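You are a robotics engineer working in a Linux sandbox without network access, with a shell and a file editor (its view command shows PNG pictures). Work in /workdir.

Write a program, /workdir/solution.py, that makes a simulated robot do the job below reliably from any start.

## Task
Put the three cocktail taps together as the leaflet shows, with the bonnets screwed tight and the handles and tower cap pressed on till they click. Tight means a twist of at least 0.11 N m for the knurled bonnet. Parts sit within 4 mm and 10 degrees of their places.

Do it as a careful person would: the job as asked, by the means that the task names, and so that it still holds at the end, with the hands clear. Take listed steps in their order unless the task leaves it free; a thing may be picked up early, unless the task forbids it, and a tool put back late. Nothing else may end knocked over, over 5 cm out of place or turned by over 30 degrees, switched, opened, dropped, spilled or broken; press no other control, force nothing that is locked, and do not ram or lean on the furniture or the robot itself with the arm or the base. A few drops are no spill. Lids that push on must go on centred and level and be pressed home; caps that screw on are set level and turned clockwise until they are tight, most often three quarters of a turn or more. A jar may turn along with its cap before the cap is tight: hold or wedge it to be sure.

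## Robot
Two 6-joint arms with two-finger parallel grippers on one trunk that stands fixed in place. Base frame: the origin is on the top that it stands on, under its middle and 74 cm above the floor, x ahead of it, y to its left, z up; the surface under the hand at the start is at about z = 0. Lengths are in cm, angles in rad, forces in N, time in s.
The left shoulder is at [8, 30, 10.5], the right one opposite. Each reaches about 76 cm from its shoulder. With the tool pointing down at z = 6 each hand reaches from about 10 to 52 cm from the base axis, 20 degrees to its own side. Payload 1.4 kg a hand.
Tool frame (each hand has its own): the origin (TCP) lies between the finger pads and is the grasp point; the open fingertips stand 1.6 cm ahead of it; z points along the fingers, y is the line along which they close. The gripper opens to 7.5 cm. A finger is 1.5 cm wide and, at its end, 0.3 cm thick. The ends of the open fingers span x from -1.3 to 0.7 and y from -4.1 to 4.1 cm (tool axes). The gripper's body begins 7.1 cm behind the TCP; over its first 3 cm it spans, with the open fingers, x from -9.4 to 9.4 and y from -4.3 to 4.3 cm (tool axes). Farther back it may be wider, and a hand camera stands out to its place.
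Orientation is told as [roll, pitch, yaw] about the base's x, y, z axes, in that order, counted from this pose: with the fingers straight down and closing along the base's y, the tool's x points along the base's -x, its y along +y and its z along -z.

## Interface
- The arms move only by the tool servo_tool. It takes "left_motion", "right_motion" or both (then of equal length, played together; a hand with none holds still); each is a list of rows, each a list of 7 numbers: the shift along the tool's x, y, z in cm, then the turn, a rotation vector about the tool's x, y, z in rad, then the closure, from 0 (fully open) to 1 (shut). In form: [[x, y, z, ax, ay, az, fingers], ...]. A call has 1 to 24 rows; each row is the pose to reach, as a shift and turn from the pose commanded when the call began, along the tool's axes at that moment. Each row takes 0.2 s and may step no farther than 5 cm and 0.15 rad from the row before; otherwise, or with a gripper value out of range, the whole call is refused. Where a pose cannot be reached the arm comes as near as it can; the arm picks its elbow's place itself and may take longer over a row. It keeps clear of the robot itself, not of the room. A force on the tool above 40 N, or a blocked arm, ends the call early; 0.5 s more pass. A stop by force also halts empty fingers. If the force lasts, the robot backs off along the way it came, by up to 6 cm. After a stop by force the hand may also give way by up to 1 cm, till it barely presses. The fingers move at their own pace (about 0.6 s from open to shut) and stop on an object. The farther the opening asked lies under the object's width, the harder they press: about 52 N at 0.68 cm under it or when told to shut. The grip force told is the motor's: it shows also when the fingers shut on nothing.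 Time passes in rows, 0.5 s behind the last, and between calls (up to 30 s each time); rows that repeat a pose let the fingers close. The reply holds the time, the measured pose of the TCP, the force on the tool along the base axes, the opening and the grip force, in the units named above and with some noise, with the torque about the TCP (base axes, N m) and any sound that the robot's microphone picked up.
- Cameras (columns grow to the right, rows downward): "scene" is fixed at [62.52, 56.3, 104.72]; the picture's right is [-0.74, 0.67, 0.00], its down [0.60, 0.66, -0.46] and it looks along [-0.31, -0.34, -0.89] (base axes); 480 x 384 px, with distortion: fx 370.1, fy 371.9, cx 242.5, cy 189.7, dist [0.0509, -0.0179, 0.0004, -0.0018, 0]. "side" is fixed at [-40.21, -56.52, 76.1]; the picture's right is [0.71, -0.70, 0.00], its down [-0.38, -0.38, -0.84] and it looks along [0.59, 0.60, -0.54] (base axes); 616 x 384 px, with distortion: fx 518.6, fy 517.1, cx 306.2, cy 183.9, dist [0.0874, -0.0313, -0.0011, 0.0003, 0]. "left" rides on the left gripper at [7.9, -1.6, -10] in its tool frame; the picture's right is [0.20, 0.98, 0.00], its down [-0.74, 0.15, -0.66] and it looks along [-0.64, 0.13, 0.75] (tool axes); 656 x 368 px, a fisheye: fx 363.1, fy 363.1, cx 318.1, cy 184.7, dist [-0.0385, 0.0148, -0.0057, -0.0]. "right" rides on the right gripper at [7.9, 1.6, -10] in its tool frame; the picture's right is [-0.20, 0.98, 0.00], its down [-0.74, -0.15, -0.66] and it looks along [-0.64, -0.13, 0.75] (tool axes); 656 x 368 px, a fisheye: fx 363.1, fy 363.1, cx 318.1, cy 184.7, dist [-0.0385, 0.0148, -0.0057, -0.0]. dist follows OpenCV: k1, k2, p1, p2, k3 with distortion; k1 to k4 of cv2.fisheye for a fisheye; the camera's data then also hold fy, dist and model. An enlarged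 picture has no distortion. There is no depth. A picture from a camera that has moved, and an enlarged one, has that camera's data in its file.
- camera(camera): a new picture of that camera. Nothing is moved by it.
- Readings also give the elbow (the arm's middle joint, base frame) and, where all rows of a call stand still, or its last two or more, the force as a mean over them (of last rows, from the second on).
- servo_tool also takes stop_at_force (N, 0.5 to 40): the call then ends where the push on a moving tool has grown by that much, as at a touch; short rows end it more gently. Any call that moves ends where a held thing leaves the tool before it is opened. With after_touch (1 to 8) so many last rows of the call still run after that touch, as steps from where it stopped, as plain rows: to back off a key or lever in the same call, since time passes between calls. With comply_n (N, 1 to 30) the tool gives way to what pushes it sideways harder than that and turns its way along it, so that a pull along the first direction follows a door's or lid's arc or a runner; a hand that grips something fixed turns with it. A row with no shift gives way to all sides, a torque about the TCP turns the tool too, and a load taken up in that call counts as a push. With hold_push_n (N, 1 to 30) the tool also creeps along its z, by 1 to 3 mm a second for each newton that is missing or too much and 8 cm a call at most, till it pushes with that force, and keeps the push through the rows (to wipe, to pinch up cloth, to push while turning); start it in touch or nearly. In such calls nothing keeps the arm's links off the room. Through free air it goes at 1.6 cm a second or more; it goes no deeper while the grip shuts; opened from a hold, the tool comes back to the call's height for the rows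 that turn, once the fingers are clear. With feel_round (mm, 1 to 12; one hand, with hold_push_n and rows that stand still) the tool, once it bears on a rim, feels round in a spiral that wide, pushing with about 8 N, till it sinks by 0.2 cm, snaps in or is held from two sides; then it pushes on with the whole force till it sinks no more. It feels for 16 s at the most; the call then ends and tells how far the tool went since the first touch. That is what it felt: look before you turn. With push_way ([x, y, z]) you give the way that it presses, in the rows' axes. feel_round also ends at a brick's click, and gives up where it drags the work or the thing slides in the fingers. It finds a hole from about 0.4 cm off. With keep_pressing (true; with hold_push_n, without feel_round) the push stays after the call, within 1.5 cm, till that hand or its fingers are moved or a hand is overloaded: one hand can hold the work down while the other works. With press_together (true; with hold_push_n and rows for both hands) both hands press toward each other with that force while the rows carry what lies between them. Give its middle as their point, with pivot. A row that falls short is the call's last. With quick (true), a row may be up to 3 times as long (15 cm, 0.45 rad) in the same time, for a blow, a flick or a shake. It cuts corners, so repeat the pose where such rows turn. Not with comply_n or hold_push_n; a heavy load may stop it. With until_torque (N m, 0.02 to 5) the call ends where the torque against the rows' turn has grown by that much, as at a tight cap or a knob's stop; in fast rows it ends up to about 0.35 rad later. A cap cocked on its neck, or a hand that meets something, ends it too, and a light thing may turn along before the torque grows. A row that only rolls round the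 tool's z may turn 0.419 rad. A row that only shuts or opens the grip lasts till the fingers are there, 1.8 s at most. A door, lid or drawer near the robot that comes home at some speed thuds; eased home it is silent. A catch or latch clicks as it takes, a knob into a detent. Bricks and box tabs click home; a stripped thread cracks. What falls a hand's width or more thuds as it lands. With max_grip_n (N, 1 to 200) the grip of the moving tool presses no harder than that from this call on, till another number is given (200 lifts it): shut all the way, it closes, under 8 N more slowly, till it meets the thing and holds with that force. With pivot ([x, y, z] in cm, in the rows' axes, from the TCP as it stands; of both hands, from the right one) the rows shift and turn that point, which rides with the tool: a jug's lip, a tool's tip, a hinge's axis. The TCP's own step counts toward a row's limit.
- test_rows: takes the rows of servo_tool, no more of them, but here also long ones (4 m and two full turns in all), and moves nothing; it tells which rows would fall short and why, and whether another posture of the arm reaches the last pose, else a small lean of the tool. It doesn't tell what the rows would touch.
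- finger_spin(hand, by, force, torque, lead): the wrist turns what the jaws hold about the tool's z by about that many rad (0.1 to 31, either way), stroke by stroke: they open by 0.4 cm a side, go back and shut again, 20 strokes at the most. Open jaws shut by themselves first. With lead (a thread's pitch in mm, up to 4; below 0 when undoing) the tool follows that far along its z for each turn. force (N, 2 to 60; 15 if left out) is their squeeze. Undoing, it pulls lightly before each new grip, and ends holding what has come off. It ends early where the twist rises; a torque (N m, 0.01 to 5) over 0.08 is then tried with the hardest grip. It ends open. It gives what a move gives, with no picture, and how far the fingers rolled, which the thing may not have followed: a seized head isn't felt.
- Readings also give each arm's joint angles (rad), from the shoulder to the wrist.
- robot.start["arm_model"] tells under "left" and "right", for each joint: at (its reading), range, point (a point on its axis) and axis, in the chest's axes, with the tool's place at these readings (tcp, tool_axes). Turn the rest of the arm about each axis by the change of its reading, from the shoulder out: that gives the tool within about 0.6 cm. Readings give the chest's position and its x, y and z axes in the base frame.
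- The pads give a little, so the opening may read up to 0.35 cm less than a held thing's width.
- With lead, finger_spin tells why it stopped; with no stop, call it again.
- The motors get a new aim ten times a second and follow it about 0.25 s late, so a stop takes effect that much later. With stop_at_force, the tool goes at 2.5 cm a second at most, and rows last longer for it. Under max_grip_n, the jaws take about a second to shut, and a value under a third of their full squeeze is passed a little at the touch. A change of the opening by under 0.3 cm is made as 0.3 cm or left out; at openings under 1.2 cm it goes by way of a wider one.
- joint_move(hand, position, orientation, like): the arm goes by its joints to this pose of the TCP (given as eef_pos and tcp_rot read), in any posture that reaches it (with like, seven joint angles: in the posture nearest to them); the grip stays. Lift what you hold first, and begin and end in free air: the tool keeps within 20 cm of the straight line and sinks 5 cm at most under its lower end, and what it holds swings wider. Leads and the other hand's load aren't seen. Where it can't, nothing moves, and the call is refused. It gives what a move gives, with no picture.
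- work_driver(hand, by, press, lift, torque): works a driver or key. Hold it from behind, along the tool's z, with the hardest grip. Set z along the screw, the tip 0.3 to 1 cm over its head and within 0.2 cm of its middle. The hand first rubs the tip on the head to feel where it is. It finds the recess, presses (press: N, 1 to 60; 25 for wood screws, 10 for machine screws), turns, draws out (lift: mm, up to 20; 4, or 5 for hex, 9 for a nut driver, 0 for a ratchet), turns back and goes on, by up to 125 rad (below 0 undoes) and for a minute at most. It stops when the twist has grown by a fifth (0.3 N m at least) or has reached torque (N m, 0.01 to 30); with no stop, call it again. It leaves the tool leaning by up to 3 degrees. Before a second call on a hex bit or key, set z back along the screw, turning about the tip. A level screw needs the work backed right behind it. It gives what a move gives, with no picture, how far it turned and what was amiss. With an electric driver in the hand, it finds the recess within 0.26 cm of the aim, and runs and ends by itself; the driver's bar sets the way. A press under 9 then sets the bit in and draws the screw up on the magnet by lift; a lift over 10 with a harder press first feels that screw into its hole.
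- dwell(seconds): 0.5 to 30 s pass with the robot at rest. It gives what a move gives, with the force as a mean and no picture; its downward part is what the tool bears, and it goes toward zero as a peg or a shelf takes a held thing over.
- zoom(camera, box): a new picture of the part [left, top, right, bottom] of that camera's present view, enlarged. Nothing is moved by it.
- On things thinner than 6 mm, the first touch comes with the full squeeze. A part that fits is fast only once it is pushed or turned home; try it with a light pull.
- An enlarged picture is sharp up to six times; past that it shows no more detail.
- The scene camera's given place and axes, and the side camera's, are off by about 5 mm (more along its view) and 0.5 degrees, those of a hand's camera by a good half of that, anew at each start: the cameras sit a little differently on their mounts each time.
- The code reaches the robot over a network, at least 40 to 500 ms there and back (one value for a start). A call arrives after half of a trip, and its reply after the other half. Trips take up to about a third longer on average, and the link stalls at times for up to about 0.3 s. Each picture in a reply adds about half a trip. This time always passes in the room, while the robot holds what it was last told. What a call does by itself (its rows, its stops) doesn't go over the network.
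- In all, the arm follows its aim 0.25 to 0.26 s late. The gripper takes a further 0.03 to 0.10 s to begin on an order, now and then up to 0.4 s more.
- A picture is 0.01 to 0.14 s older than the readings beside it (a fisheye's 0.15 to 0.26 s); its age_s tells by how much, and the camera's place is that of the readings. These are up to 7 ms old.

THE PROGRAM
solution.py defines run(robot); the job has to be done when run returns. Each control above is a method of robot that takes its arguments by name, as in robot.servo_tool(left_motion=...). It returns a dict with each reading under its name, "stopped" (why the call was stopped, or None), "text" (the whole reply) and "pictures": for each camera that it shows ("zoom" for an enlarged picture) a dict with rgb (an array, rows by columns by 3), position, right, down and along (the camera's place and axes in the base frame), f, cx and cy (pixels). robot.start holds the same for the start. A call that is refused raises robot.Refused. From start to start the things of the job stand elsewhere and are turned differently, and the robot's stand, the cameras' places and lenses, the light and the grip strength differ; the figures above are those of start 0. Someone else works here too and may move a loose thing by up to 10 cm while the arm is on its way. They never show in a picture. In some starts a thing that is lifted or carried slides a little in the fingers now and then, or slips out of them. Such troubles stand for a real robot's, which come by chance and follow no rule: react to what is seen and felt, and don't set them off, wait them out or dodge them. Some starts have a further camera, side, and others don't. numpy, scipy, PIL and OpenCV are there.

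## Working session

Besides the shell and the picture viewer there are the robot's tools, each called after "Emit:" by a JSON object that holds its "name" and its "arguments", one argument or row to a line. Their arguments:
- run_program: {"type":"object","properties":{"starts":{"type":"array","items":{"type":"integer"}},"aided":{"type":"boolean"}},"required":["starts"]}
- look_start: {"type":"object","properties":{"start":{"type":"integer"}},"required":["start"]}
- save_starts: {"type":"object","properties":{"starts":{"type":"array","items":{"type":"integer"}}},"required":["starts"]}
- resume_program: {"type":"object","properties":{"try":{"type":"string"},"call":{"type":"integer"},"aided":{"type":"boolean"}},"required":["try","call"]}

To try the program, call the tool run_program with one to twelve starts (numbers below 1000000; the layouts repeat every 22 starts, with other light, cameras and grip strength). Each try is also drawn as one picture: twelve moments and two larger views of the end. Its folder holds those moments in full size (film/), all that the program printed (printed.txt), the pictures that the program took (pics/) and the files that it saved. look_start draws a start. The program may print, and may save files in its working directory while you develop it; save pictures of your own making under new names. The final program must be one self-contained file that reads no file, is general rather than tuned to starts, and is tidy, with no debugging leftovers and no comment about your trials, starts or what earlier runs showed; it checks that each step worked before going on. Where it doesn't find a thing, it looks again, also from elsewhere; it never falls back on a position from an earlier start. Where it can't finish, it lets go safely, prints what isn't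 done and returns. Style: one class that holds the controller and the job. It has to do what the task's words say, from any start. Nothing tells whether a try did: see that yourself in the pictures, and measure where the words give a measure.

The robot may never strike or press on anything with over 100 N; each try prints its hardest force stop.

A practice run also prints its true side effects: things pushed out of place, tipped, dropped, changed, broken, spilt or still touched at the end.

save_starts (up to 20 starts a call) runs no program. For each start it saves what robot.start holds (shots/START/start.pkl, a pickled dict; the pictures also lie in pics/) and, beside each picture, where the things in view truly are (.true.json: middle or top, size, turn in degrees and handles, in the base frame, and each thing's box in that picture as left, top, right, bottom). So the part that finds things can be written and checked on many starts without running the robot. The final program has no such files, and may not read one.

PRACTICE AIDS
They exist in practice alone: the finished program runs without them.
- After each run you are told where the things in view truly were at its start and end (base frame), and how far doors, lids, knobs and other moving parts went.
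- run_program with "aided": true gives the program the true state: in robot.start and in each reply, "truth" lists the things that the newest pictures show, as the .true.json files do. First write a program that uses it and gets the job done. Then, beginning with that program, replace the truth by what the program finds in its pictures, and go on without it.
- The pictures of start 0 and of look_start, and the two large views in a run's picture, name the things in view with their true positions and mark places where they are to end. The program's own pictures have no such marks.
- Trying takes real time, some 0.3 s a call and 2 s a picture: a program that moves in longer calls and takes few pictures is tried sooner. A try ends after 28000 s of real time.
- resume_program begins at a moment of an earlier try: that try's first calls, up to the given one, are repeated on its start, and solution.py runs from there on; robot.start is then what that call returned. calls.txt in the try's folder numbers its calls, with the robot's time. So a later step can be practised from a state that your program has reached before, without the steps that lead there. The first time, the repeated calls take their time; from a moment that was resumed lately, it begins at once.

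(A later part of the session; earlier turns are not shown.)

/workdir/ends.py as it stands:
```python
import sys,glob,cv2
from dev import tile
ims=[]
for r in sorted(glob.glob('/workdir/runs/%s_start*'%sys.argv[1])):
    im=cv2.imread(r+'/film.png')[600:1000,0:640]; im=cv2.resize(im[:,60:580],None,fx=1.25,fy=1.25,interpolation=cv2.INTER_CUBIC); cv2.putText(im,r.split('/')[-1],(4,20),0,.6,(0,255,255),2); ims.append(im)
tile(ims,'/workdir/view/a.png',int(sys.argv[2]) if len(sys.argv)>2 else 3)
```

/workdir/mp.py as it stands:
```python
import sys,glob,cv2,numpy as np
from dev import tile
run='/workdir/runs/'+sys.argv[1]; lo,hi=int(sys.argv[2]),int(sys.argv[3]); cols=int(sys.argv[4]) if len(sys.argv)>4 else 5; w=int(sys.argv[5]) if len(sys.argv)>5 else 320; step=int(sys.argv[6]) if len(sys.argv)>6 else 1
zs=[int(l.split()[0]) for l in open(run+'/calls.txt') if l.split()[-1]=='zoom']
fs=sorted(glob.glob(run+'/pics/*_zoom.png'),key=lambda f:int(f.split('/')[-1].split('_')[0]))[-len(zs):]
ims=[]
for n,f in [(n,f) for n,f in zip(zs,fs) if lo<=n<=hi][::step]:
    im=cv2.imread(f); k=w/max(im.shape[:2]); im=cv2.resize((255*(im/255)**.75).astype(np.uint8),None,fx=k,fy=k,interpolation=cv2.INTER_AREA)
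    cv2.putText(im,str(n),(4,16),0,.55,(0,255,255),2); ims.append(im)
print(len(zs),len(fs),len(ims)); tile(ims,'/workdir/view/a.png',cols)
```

Emit:
{"name": "run_program", "arguments": {
  "starts": [449,441,444,446,447,451]
}}

```text
start 449: the program ran to its end; ended at 2510 s after 1122 calls; force stops 0; side effects: none; picture: runs/053_start449/film.png
truly, at the start (base frame, cm): drip tray middle [79.0, 12.0, 1.1], turned -178.0 degrees; drip grate middle [78.4, -2.8, 1.6], turned -163.0 degrees; negroni badge middle [24.2, -18.6, 4.7], turned 164.0 degrees; valve lever middle [32.3, -15.6, 2.8], turned 164.0 degrees; nylon bush middle [45.8, 19.6, 0.5], turned 176.0 degrees; spritz badge middle [17.4, -16.7, 4.7], turned 164.0 degrees; valve lever middle [25.6, -13.6, 2.8], turned 164.0 degrees; nylon bush middle [19.5, 6.8, 0.5], turned -147.0 degrees; mojito badge middle [30.9, -20.6, 4.7], turned 164.0 degrees; valve lever middle [18.9, -11.7, 2.8], turned 164.0 degrees; nylon bush middle [26.5, -1.7, 0.5], turned -144.0 degrees; tower cap middle [70.6, -17.1, 1.5], turned 176.0 degrees; knurled bonnet middle [21.7, -1.9, 1.1], turned -154.0 degrees; tap handle middle [29.4, -25.6, 5.5], turned 164.0 degrees; knurled bonnet middle [23.0, 15.6, 1.1], turned -168.0 degrees; tap handle middle [22.7, -23.6, 5.5], turned 164.0 degrees
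truly, at the end (base frame, cm): drip tray middle [50.4, 2.6, 1.7], turned 180.0 degrees; drip grate middle [50.4, 2.5, 2.6], turned 180.0 degrees; negroni badge middle [58.3, -4.5, 21.9], turned 179.0 degrees; valve lever middle [50.5, 0.7, 20.1], turned -152.0 degrees; nylon bush middle [58.3, 0.7, 19.9], turned 138.0 degrees; spritz badge middle [50.5, -4.5, 21.9], turned -179.0 degrees; valve lever middle [58.3, 0.7, 20.1], turned -159.0 degrees; nylon bush middle [42.7, 0.7, 19.9], turned -105.0 degrees; mojito badge middle [42.7, -4.5, 21.9], turned 179.0 degrees; valve lever middle [42.7, 0.7, 20.1], turned -165.0 degrees; nylon bush middle [50.5, 0.7, 19.9], turned -110.0 degrees; tower cap middle [50.5, -9.3, 20.5], turned -174.0 degrees; knurled bonnet middle [58.3, 0.7, 19.7], turned -123.0 degrees; tap handle middle [42.7, 0.7, 25.0], turned -170.0 degrees; knurled bonnet middle [50.5, 0.7, 19.7], turned -140.0 degrees; tap handle middle [50.5, 0.7, 25.0], turned -149.0 degrees
Setback: the bonnet slipped out of the fingers
All parts are mounted.

start 441: the program ran to its end; ended at 2209 s after 927 calls; force stops 0; side effects: none; picture: runs/053_start441/film.png
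truly, at the start (base frame, cm): drip tray middle [25.0, 42.5, 1.1], turned -92.0 degrees; drip grate middle [43.2, 40.5, 1.6], turned -103.0 degrees; negroni badge middle [37.9, -17.5, 4.7], turned -88.0 degrees; valve lever middle [32.5, -10.7, 2.8], turned -88.0 degrees; nylon bush middle [13.6, 2.5, 0.5], turned -62.0 degrees; spritz badge middle [38.2, -24.5, 4.7], turned -88.0 degrees; valve lever middle [32.8, -17.7, 2.8], turned -88.0 degrees; nylon bush middle [21.4, -7.7, 0.5], turned -73.0 degrees; mojito badge middle [37.7, -10.5, 4.7], turned -88.0 degrees; valve lever middle [33.0, -24.7, 2.8], turned -88.0 degrees; nylon bush middle [25.6, -16.0, 0.5], turned -88.0 degrees; tower cap middle [49.5, 19.2, 1.5], turned -125.0 degrees; knurled bonnet middle [16.0, -5.1, 1.1], turned -55.0 degrees; tap handle middle [42.9, -10.4, 5.5], turned -88.0 degrees; knurled bonnet middle [15.4, -21.6, 1.1], turned -109.0 degrees; tap handle middle [43.1, -17.4, 5.5], turned -88.0 degrees
truly, at the end (base frame, cm): drip tray middle [27.4, 10.4, 1.7], turned 90.0 degrees; drip grate middle [27.3, 10.4, 2.6], turned -90.0 degrees; negroni badge middle [34.5, 18.3, 21.9], turned -91.0 degrees; valve lever middle [29.3, 18.3, 20.1], turned -69.0 degrees; nylon bush middle [29.4, 10.5, 19.9], turned -99.0 degrees; spritz badge middle [34.5, 10.5, 21.9], turned -89.0 degrees; valve lever middle [29.3, 10.5, 20.1], turned -62.0 degrees; nylon bush middle [29.3, 18.3, 19.9], turned -35.0 degrees; mojito badge middle [34.5, 2.7, 21.9], turned -89.0 degrees; valve lever middle [29.3, 2.7, 20.1], turned -47.0 degrees; nylon bush middle [29.3, 2.7, 19.9], turned -77.0 degrees; tower cap middle [39.3, 10.5, 20.5], turned -126.0 degrees; knurled bonnet middle [29.3, 18.3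, 19.7], turned -6.0 degrees; tap handle middle [29.3, 18.3, 25.0], turned -110.0 degrees; knurled bonnet middle [29.3, 2.7, 19.7], turned -33.0 degrees; tap handle middle [29.3, 2.7, 25.0], turned -51.0 degrees
Setback: the tray does not show where it was put
All parts are mounted.

start 444: the program ran to its end; ended at 2001 s after 806 calls; force stops 0; side effects: none; picture: runs/053_start444/film.png
truly, at the start (base frame, cm): drip tray middle [23.4, 39.0, 1.1], turned -94.0 degrees; drip grate middle [38.4, 44.4, 1.6], turned -82.0 degrees; negroni badge middle [39.2, -20.4, 4.7], turned -93.0 degrees; valve lever middle [34.4, -13.1, 2.8], turned -93.0 degrees; nylon bush middle [25.0, -6.1, 0.5], turned -103.0 degrees; spritz badge middle [38.8, -27.4, 4.7], turned -93.0 degrees; valve lever middle [34.0, -20.1, 2.8], turned -93.0 degrees; nylon bush middle [26.0, -19.4, 0.5], turned -118.0 degrees; mojito badge middle [39.6, -13.4, 4.7], turned -93.0 degrees; valve lever middle [33.6, -27.1, 2.8], turned -93.0 degrees; nylon bush middle [25.6, -29.6, 0.5], turned -116.0 degrees; tower cap middle [48.9, 32.9, 1.5], turned -88.0 degrees; knurled bonnet middle [10.8, -2.1, 1.1], turned -101.0 degrees; tap handle middle [44.8, -13.7, 5.5], turned -93.0 degrees; knurled bonnet middle [20.5, -12.1, 1.1], turned -110.0 degrees; tap handle middle [44.4, -20.7, 5.5], turned -93.0 degrees
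truly, at the end (base frame, cm): drip tray middle [27.2, 10.4, 1.7], turned -90.0 degrees; drip grate middle [27.3, 10.4, 2.6], turned -90.0 degrees; negroni badge middle [34.5, 18.3, 21.9], turned -91.0 degrees; nylon bush middle [29.3, 10.5, 19.9], turned 176.0 degrees; spritz badge middle [34.6, 10.5, 21.9], turned -91.0 degrees; nylon bush middle [29.4, 18.3, 19.9], turned -78.0 degrees; mojito badge middle [34.5, 2.7, 21.9], turned -91.0 degrees; nylon bush middle [29.3, 2.7, 19.9], turned -18.0 degrees; tower cap middle [39.3, 10.5, 20.5], turned -127.0 degrees; knurled bonnet middle [29.3, 10.5, 19.7], turned 121.0 degrees; tap handle middle [29.3, 18.3, 25.0], turned -109.0 degrees; knurled bonnet middle [29.3, 18.3, 19.7], turned -60.0 degrees; tap handle middle [29.3, 2.7, 25.0], turned -50.0 degrees; knurled bonnet middle [29.3, 2.7, 19.7], turned -3.0 degrees; tap handle middle [29.3, 10.5, 25.0], turned -40.0 degrees; drying board middle [39.2, -20.4, 1.4], turned -93.0 degrees
All parts are mounted.

start 446: the program ran to its end; ended at 1911 s after 876 calls; force stops 0; side effects: none; picture: runs/053_start446/film.png
truly, at the start (base frame, cm): drip tray middle [22.4, 43.2, 1.1], turned -107.0 degrees; drip grate middle [37.2, 42.0, 1.6], turned -97.0 degrees; negroni badge middle [40.6, -21.6, 4.7], turned -99.0 degrees; valve lever middle [36.5, -13.9, 2.8], turned -99.0 degrees; nylon bush middle [29.1, -11.8, 0.5], turned -92.0 degrees; spritz badge middle [39.5, -28.5, 4.7], turned -99.0 degrees; valve lever middle [35.4, -20.8, 2.8], turned -99.0 degrees; nylon bush middle [12.0, -11.4, 0.5], turned -74.0 degrees; mojito badge middle [41.7, -14.7, 4.7], turned -99.0 degrees; valve lever middle [34.4, -27.7, 2.8], turned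 -99.0 degrees; nylon bush middle [24.8, -26.9, 0.5], turned -80.0 degrees; tower cap middle [48.1, 35.6, 1.5], turned -78.0 degrees; knurled bonnet middle [15.3, -6.5, 1.1], turned -101.0 degrees; tap handle middle [46.8, -15.5, 5.5], turned -99.0 degrees; knurled bonnet middle [17.1, -24.2, 1.1], turned -96.0 degrees; tap handle middle [45.7, -22.4, 5.5], turned -99.0 degrees
truly, at the end (base frame, cm): drip tray middle [27.2, 10.4, 1.7], turned -90.0 degrees; drip grate middle [27.1, 10.5, 2.6], turned -90.0 degrees; negroni badge middle [34.5, 18.3, 21.9], turned -91.0 degrees; valve lever middle [29.3, 18.3, 20.1], turned -86.0 degrees; nylon bush middle [29.3, 18.3, 19.9], turned -58.0 degrees; spritz badge middle [34.5, 10.5, 21.9], turned -91.0 degrees; valve lever middle [29.3, 10.5, 20.1], turned -50.0 degrees; nylon bush middle [29.3, 2.7, 19.9], turned -31.0 degrees; mojito badge middle [34.5, 2.7, 21.9], turned -91.0 degrees; valve lever middle [29.3, 2.7, 20.1], turned -40.0 degrees; nylon bush middle [29.3, 10.5, 19.9], turned -57.0 degrees; tower cap middle [39.3, 10.5, 20.5], turned -119.0 degrees; knurled bonnet middle [29.3, 18.3, 19.7], turned -55.0 degrees; tap handle middle [29.3, 2.7, 25.0], turned -60.0 degrees; knurled bonnet middle [29.3, 2.7, 19.7], turned -27.0 degrees; tap handle middle [29.3, 10.5, 25.0], turned -50.0 degrees
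All parts are mounted.

start 447: the program ran to its end; ended at 1991 s after 867 calls; force stops 0; side effects: none; picture: runs/053_start447/film.png
truly, at the start (base frame, cm): drip tray middle [26.6, 44.8, 1.1], turned -91.0 degrees; drip grate middle [37.6, 39.5, 1.6], turned -92.0 degrees; negroni badge middle [39.0, -18.0, 4.7], turned -69.0 degrees; valve lever middle [31.6, -13.3, 2.8], turned -69.0 degrees; nylon bush middle [14.9, 3.8, 0.5], turned -65.0 degrees; spritz badge middle [41.5, -24.5, 4.7], turned -69.0 degrees; valve lever middle [34.1, -19.8, 2.8], turned -69.0 degrees; nylon bush middle [14.1, -4.9, 0.5], turned -67.0 degrees; mojito badge middle [36.5, -11.5, 4.7], turned -69.0 degrees; valve lever middle [36.6, -26.4, 2.8], turned -69.0 degrees; nylon bush middle [18.6, -30.1, 0.5], turned -94.0 degrees; tower cap middle [47.0, 30.5, 1.5], turned -90.0 degrees; knurled bonnet middle [16.8, -13.5, 1.1], turned -125.0 degrees; tap handle middle [41.3, -9.6, 5.5], turned -69.0 degrees; knurled bonnet middle [24.1, -21.7, 1.1], turned -87.0 degrees; tap handle middle [43.8, -16.1, 5.5], turned -69.0 degrees
truly, at the end (base frame, cm): drip tray middle [27.4, 10.5, 1.7], turned -90.0 degrees; drip grate middle [27.5, 10.5, 2.6], turned -90.0 degrees; negroni badge middle [34.5, 18.3, 21.9], turned -91.0 degrees; valve lever middle [29.3, 18.3, 20.1], turned -49.0 degrees; nylon bush middle [29.3, 2.7, 19.9], turned -86.0 degrees; spritz badge middle [34.6, 10.5, 21.9], turned -89.0 degrees; valve lever middle [29.3, 2.7, 20.1], turned -30.0 degrees; nylon bush middle [29.3, 18.3, 19.9], turned -44.0 degrees; mojito badge middle [34.7, 2.7, 21.9], turned -90.0 degrees; valve lever middle [29.3, 10.5, 20.1], turned -19.0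 degrees; nylon bush middle [29.3, 10.5, 19.9], turned 15.0 degrees; tower cap middle [39.3, 10.5, 20.5], turned -120.0 degrees; knurled bonnet middle [29.3, 18.3, 19.7], turned -79.0 degrees; tap handle middle [29.3, 18.3, 25.0], turned -89.0 degrees; knurled bonnet middle [29.3, 10.5, 19.7], turned -86.0 degrees; tap handle middle [29.3, 2.7, 25.0], turned -30.0 degrees
All parts are mounted.

start 451: the program ran to its end; ended at 1800 s after 793 calls; force stops 0; side effects: none; picture: runs/053_start451/film.png
truly, at the start (base frame, cm): drip tray middle [24.8, 40.0, 1.1], turned -79.0 degrees; drip grate middle [37.9, 38.0, 1.6], turned -89.0 degrees; negroni badge middle [36.5, -20.6, 4.7], turned -100.0 degrees; valve lever middle [32.6, -12.8, 2.8], turned -100.0 degrees; nylon bush middle [12.0, 0.6, 0.5], turned -78.0 degrees; spritz badge middle [35.3, -27.5, 4.7], turned -100.0 degrees; valve lever middle [31.4, -19.7, 2.8], turned -100.0 degrees; nylon bush middle [20.2, -20.5, 0.5], turned -99.0 degrees; mojito badge middle [37.7, -13.7, 4.7], turned -100.0 degrees; valve lever middle [30.2, -26.6, 2.8], turned -100.0 degrees; nylon bush middle [14.5, -24.0, 0.5], turned -87.0 degrees; tower cap middle [47.7, 33.0, 1.5], turned -85.0 degrees; knurled bonnet middle [17.4, -9.6, 1.1], turned -74.0 degrees; tap handle middle [42.8, -14.5, 5.5], turned -100.0 degrees; knurled bonnet middle [10.3, -9.0, 1.1], turned -98.0 degrees; tap handle middle [41.6, -21.4, 5.5], turned -100.0 degrees
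truly, at the end (base frame, cm): drip tray middle [27.4, 10.4, 1.7], turned -90.0 degrees; drip grate middle [27.6, 10.4, 2.6], turned -90.0 degrees; negroni badge middle [34.6, 18.3, 21.9], turned -91.0 degrees; valve lever middle [29.3, 18.3, 20.1], turned -115.0 degrees; nylon bush middle [29.3, 10.5, 19.9], turned -140.0 degrees; spritz badge middle [34.5, 10.5, 21.9], turned -89.0 degrees; valve lever middle [29.3, 10.5, 20.1], turned -61.0 degrees; nylon bush middle [29.3, 18.3, 19.9], turned -155.0 degrees; mojito badge middle [34.5, 2.7, 21.9], turned -91.0 degrees; valve lever middle [29.3, 2.7, 20.1], turned -59.0 degrees; nylon bush middle [29.3, 2.7, 19.9], turned 21.0 degrees; tower cap middle [39.3, 10.5, 20.5], turned -123.0 degrees; knurled bonnet middle [29.3, 18.3, 19.7], turned -150.0 degrees; tap handle middle [29.3, 18.3, 25.0], turned -100.0 degrees; knurled bonnet middle [29.3, 10.5, 19.7], turned -178.0 degrees; tap handle middle [29.3, 2.7, 25.0], turned -50.0 degrees
Setback: the cap is not where it was
All parts are mounted.
```

```bash
cd /workdir && python3 ends.py 053 && cp view/a.png view/b.png && python3 mp.py 053_start441 60 260 10 190 1
```

```text
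207 207 50
```

View /workdir/view/b.png

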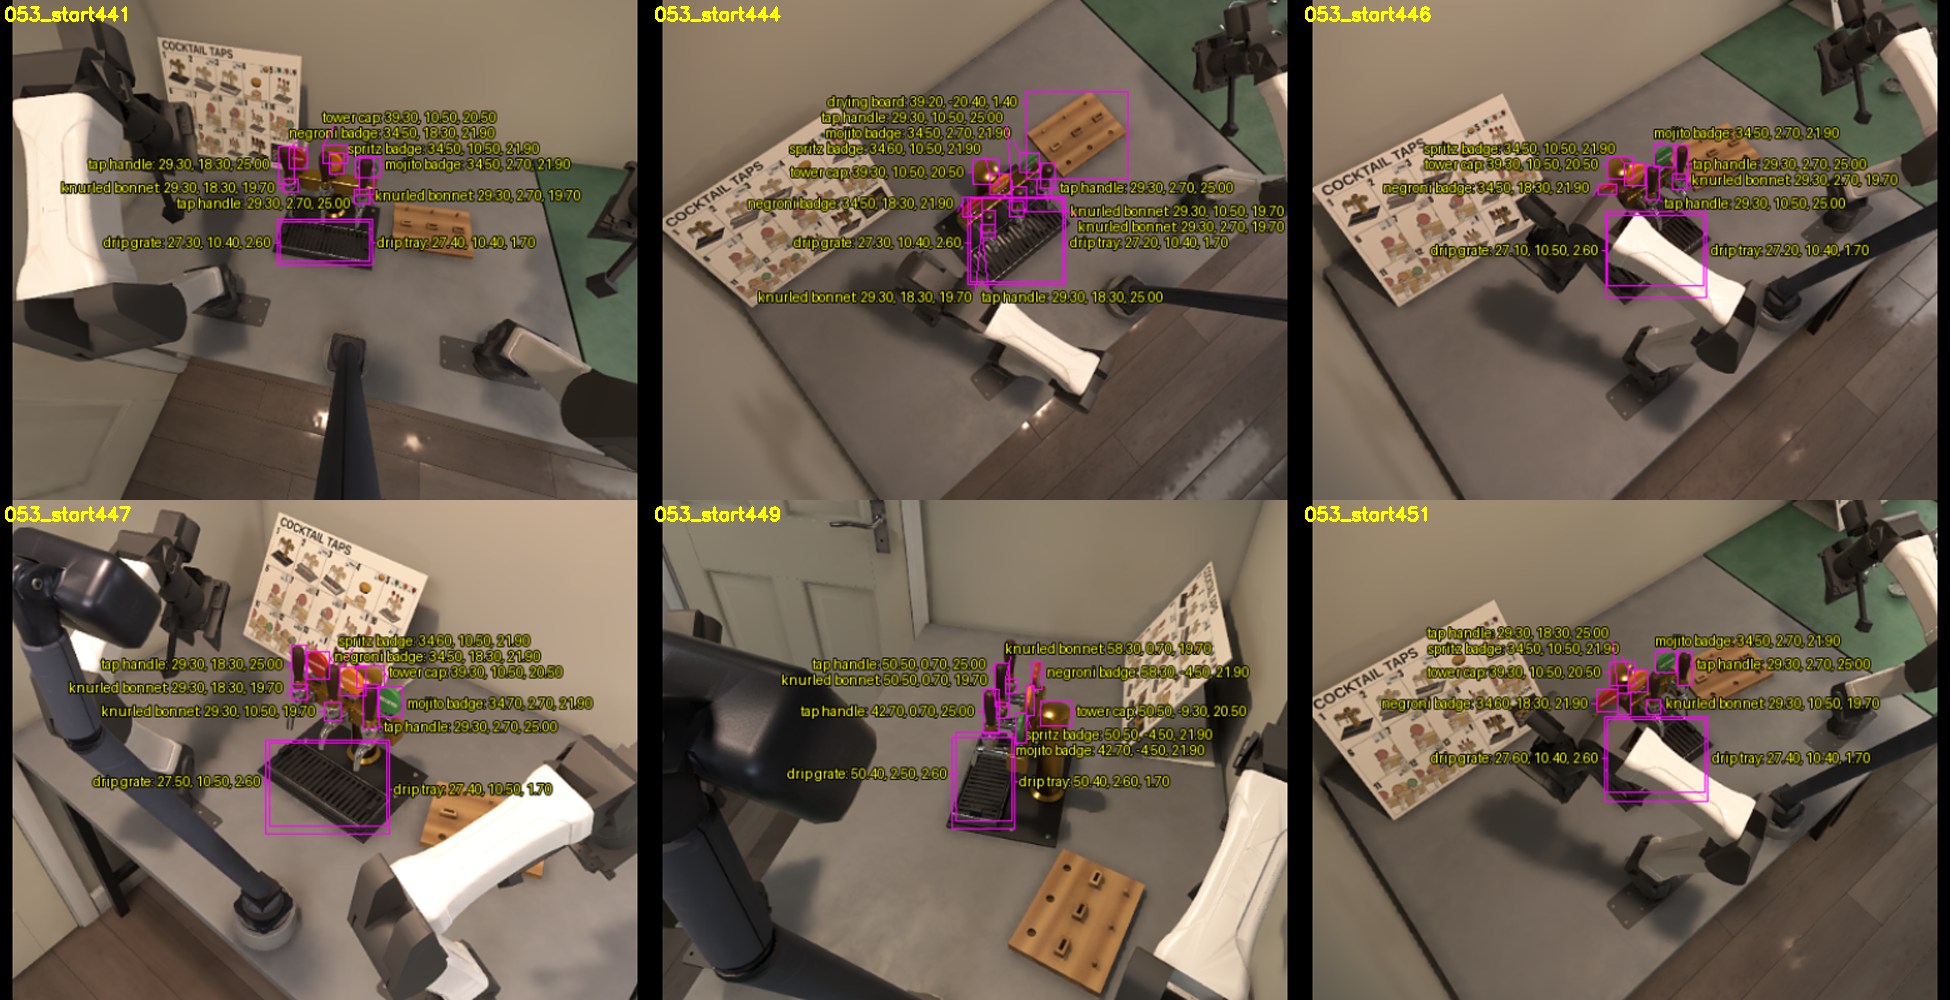

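View /workdir/view/a.png

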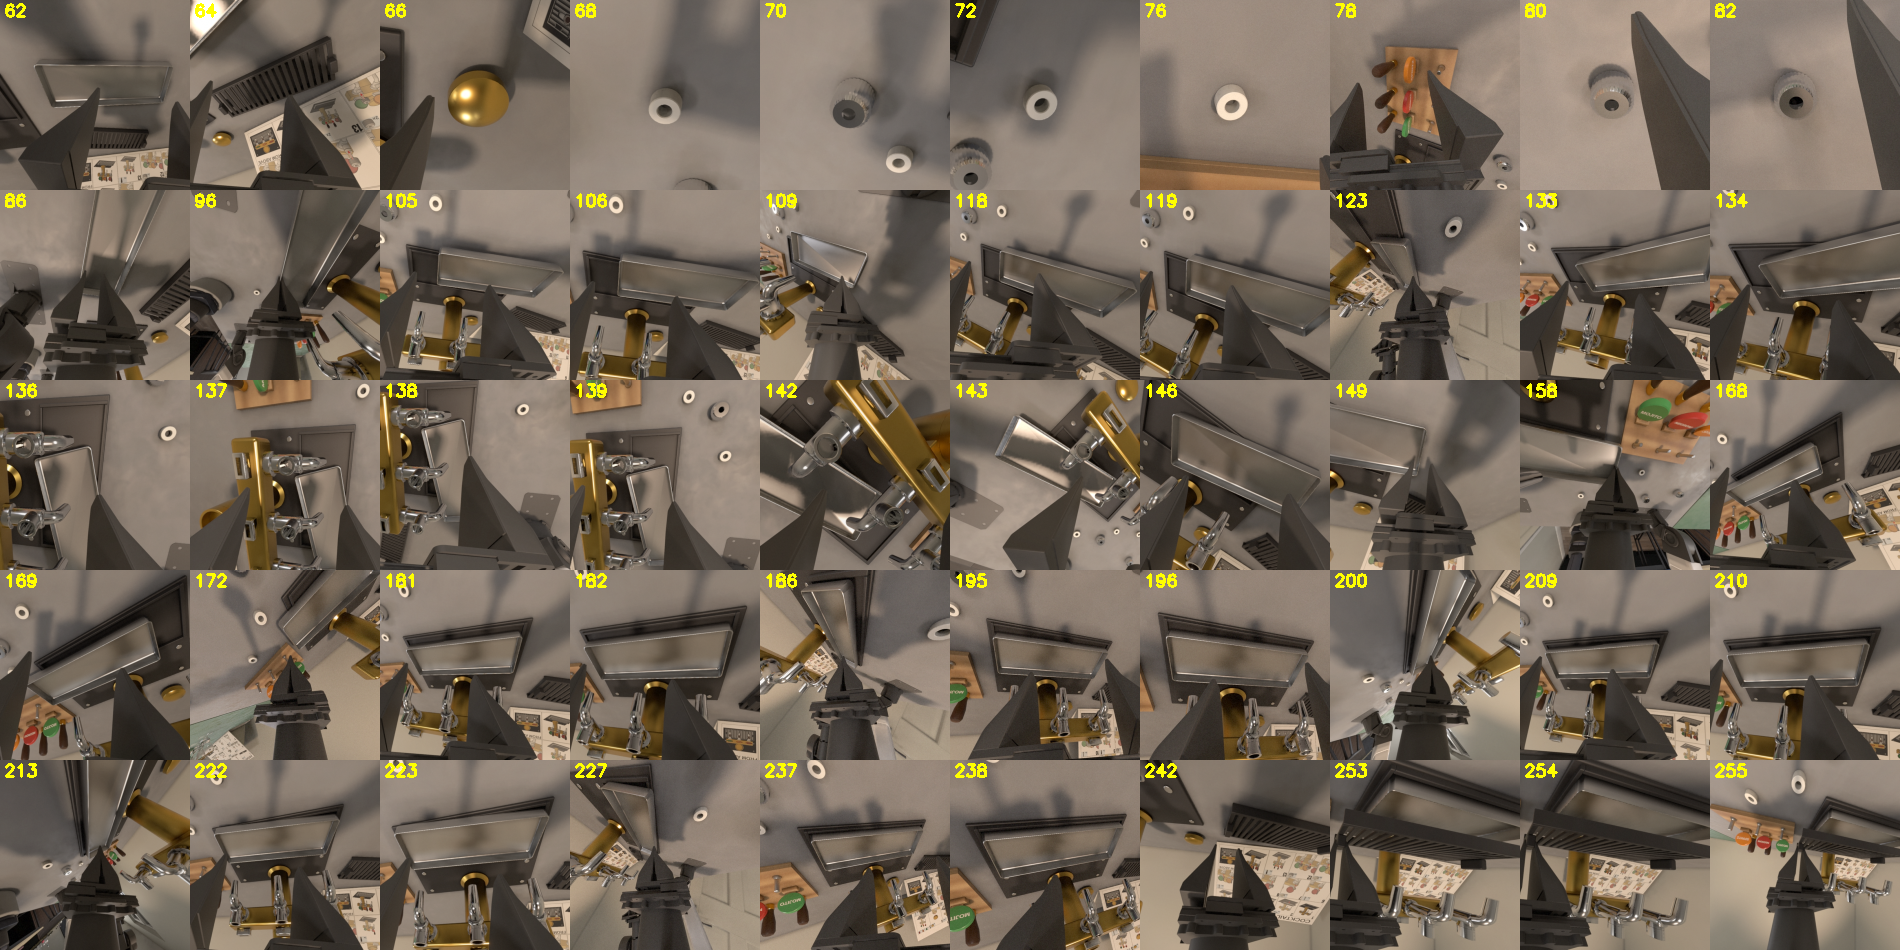

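```bash
cd /workdir && python3 mp.py 053_start441 96 134 3 600 1; sed -n 96,134p runs/053_start441/calls.txt | tr '\n' ';'
```

```text
207 207 9
96 216.0 s zoom;97 218.1 s servo_tool;98 219.9 s servo_tool;99 221.3 s servo_tool;100 222.8 s servo_tool;101 224.2 s servo_tool;102 226.4 s servo_tool;103 232.1 s servo_tool;104 233.7 s servo_tool;105 233.9 s zoom;106 235.1 s zoom;107 238.8 s servo_tool;108 243.3 s servo_tool;109 243.6 s zoom;110 246.8 s servo_tool;111 248.9 s servo_tool;112 250.9 s servo_tool;113 252.3 s servo_tool;114 253.7 s servo_tool;115 255.8 s servo_tool;116 260.6 s servo_tool;117 262.2 s servo_tool;118 262.4 s zoom;119 263.6 s zoom;120 270.7 s servo_tool;121 272.3 s servo_tool;122 279.7 s servo_tool;123 280.0 s zoom;124 283.2 s servo_tool;125 285.3 s servo_tool;126 288.7 s servo_tool;127 290.1 s servo_tool;128 291.4 s servo_tool;129 293.6 s servo_tool;130 301.5 s servo_tool;131 303.7 s servo_tool;132 306.6 s servo_tool;133 306.9 s zoom;134 308.2 s zoom;
```

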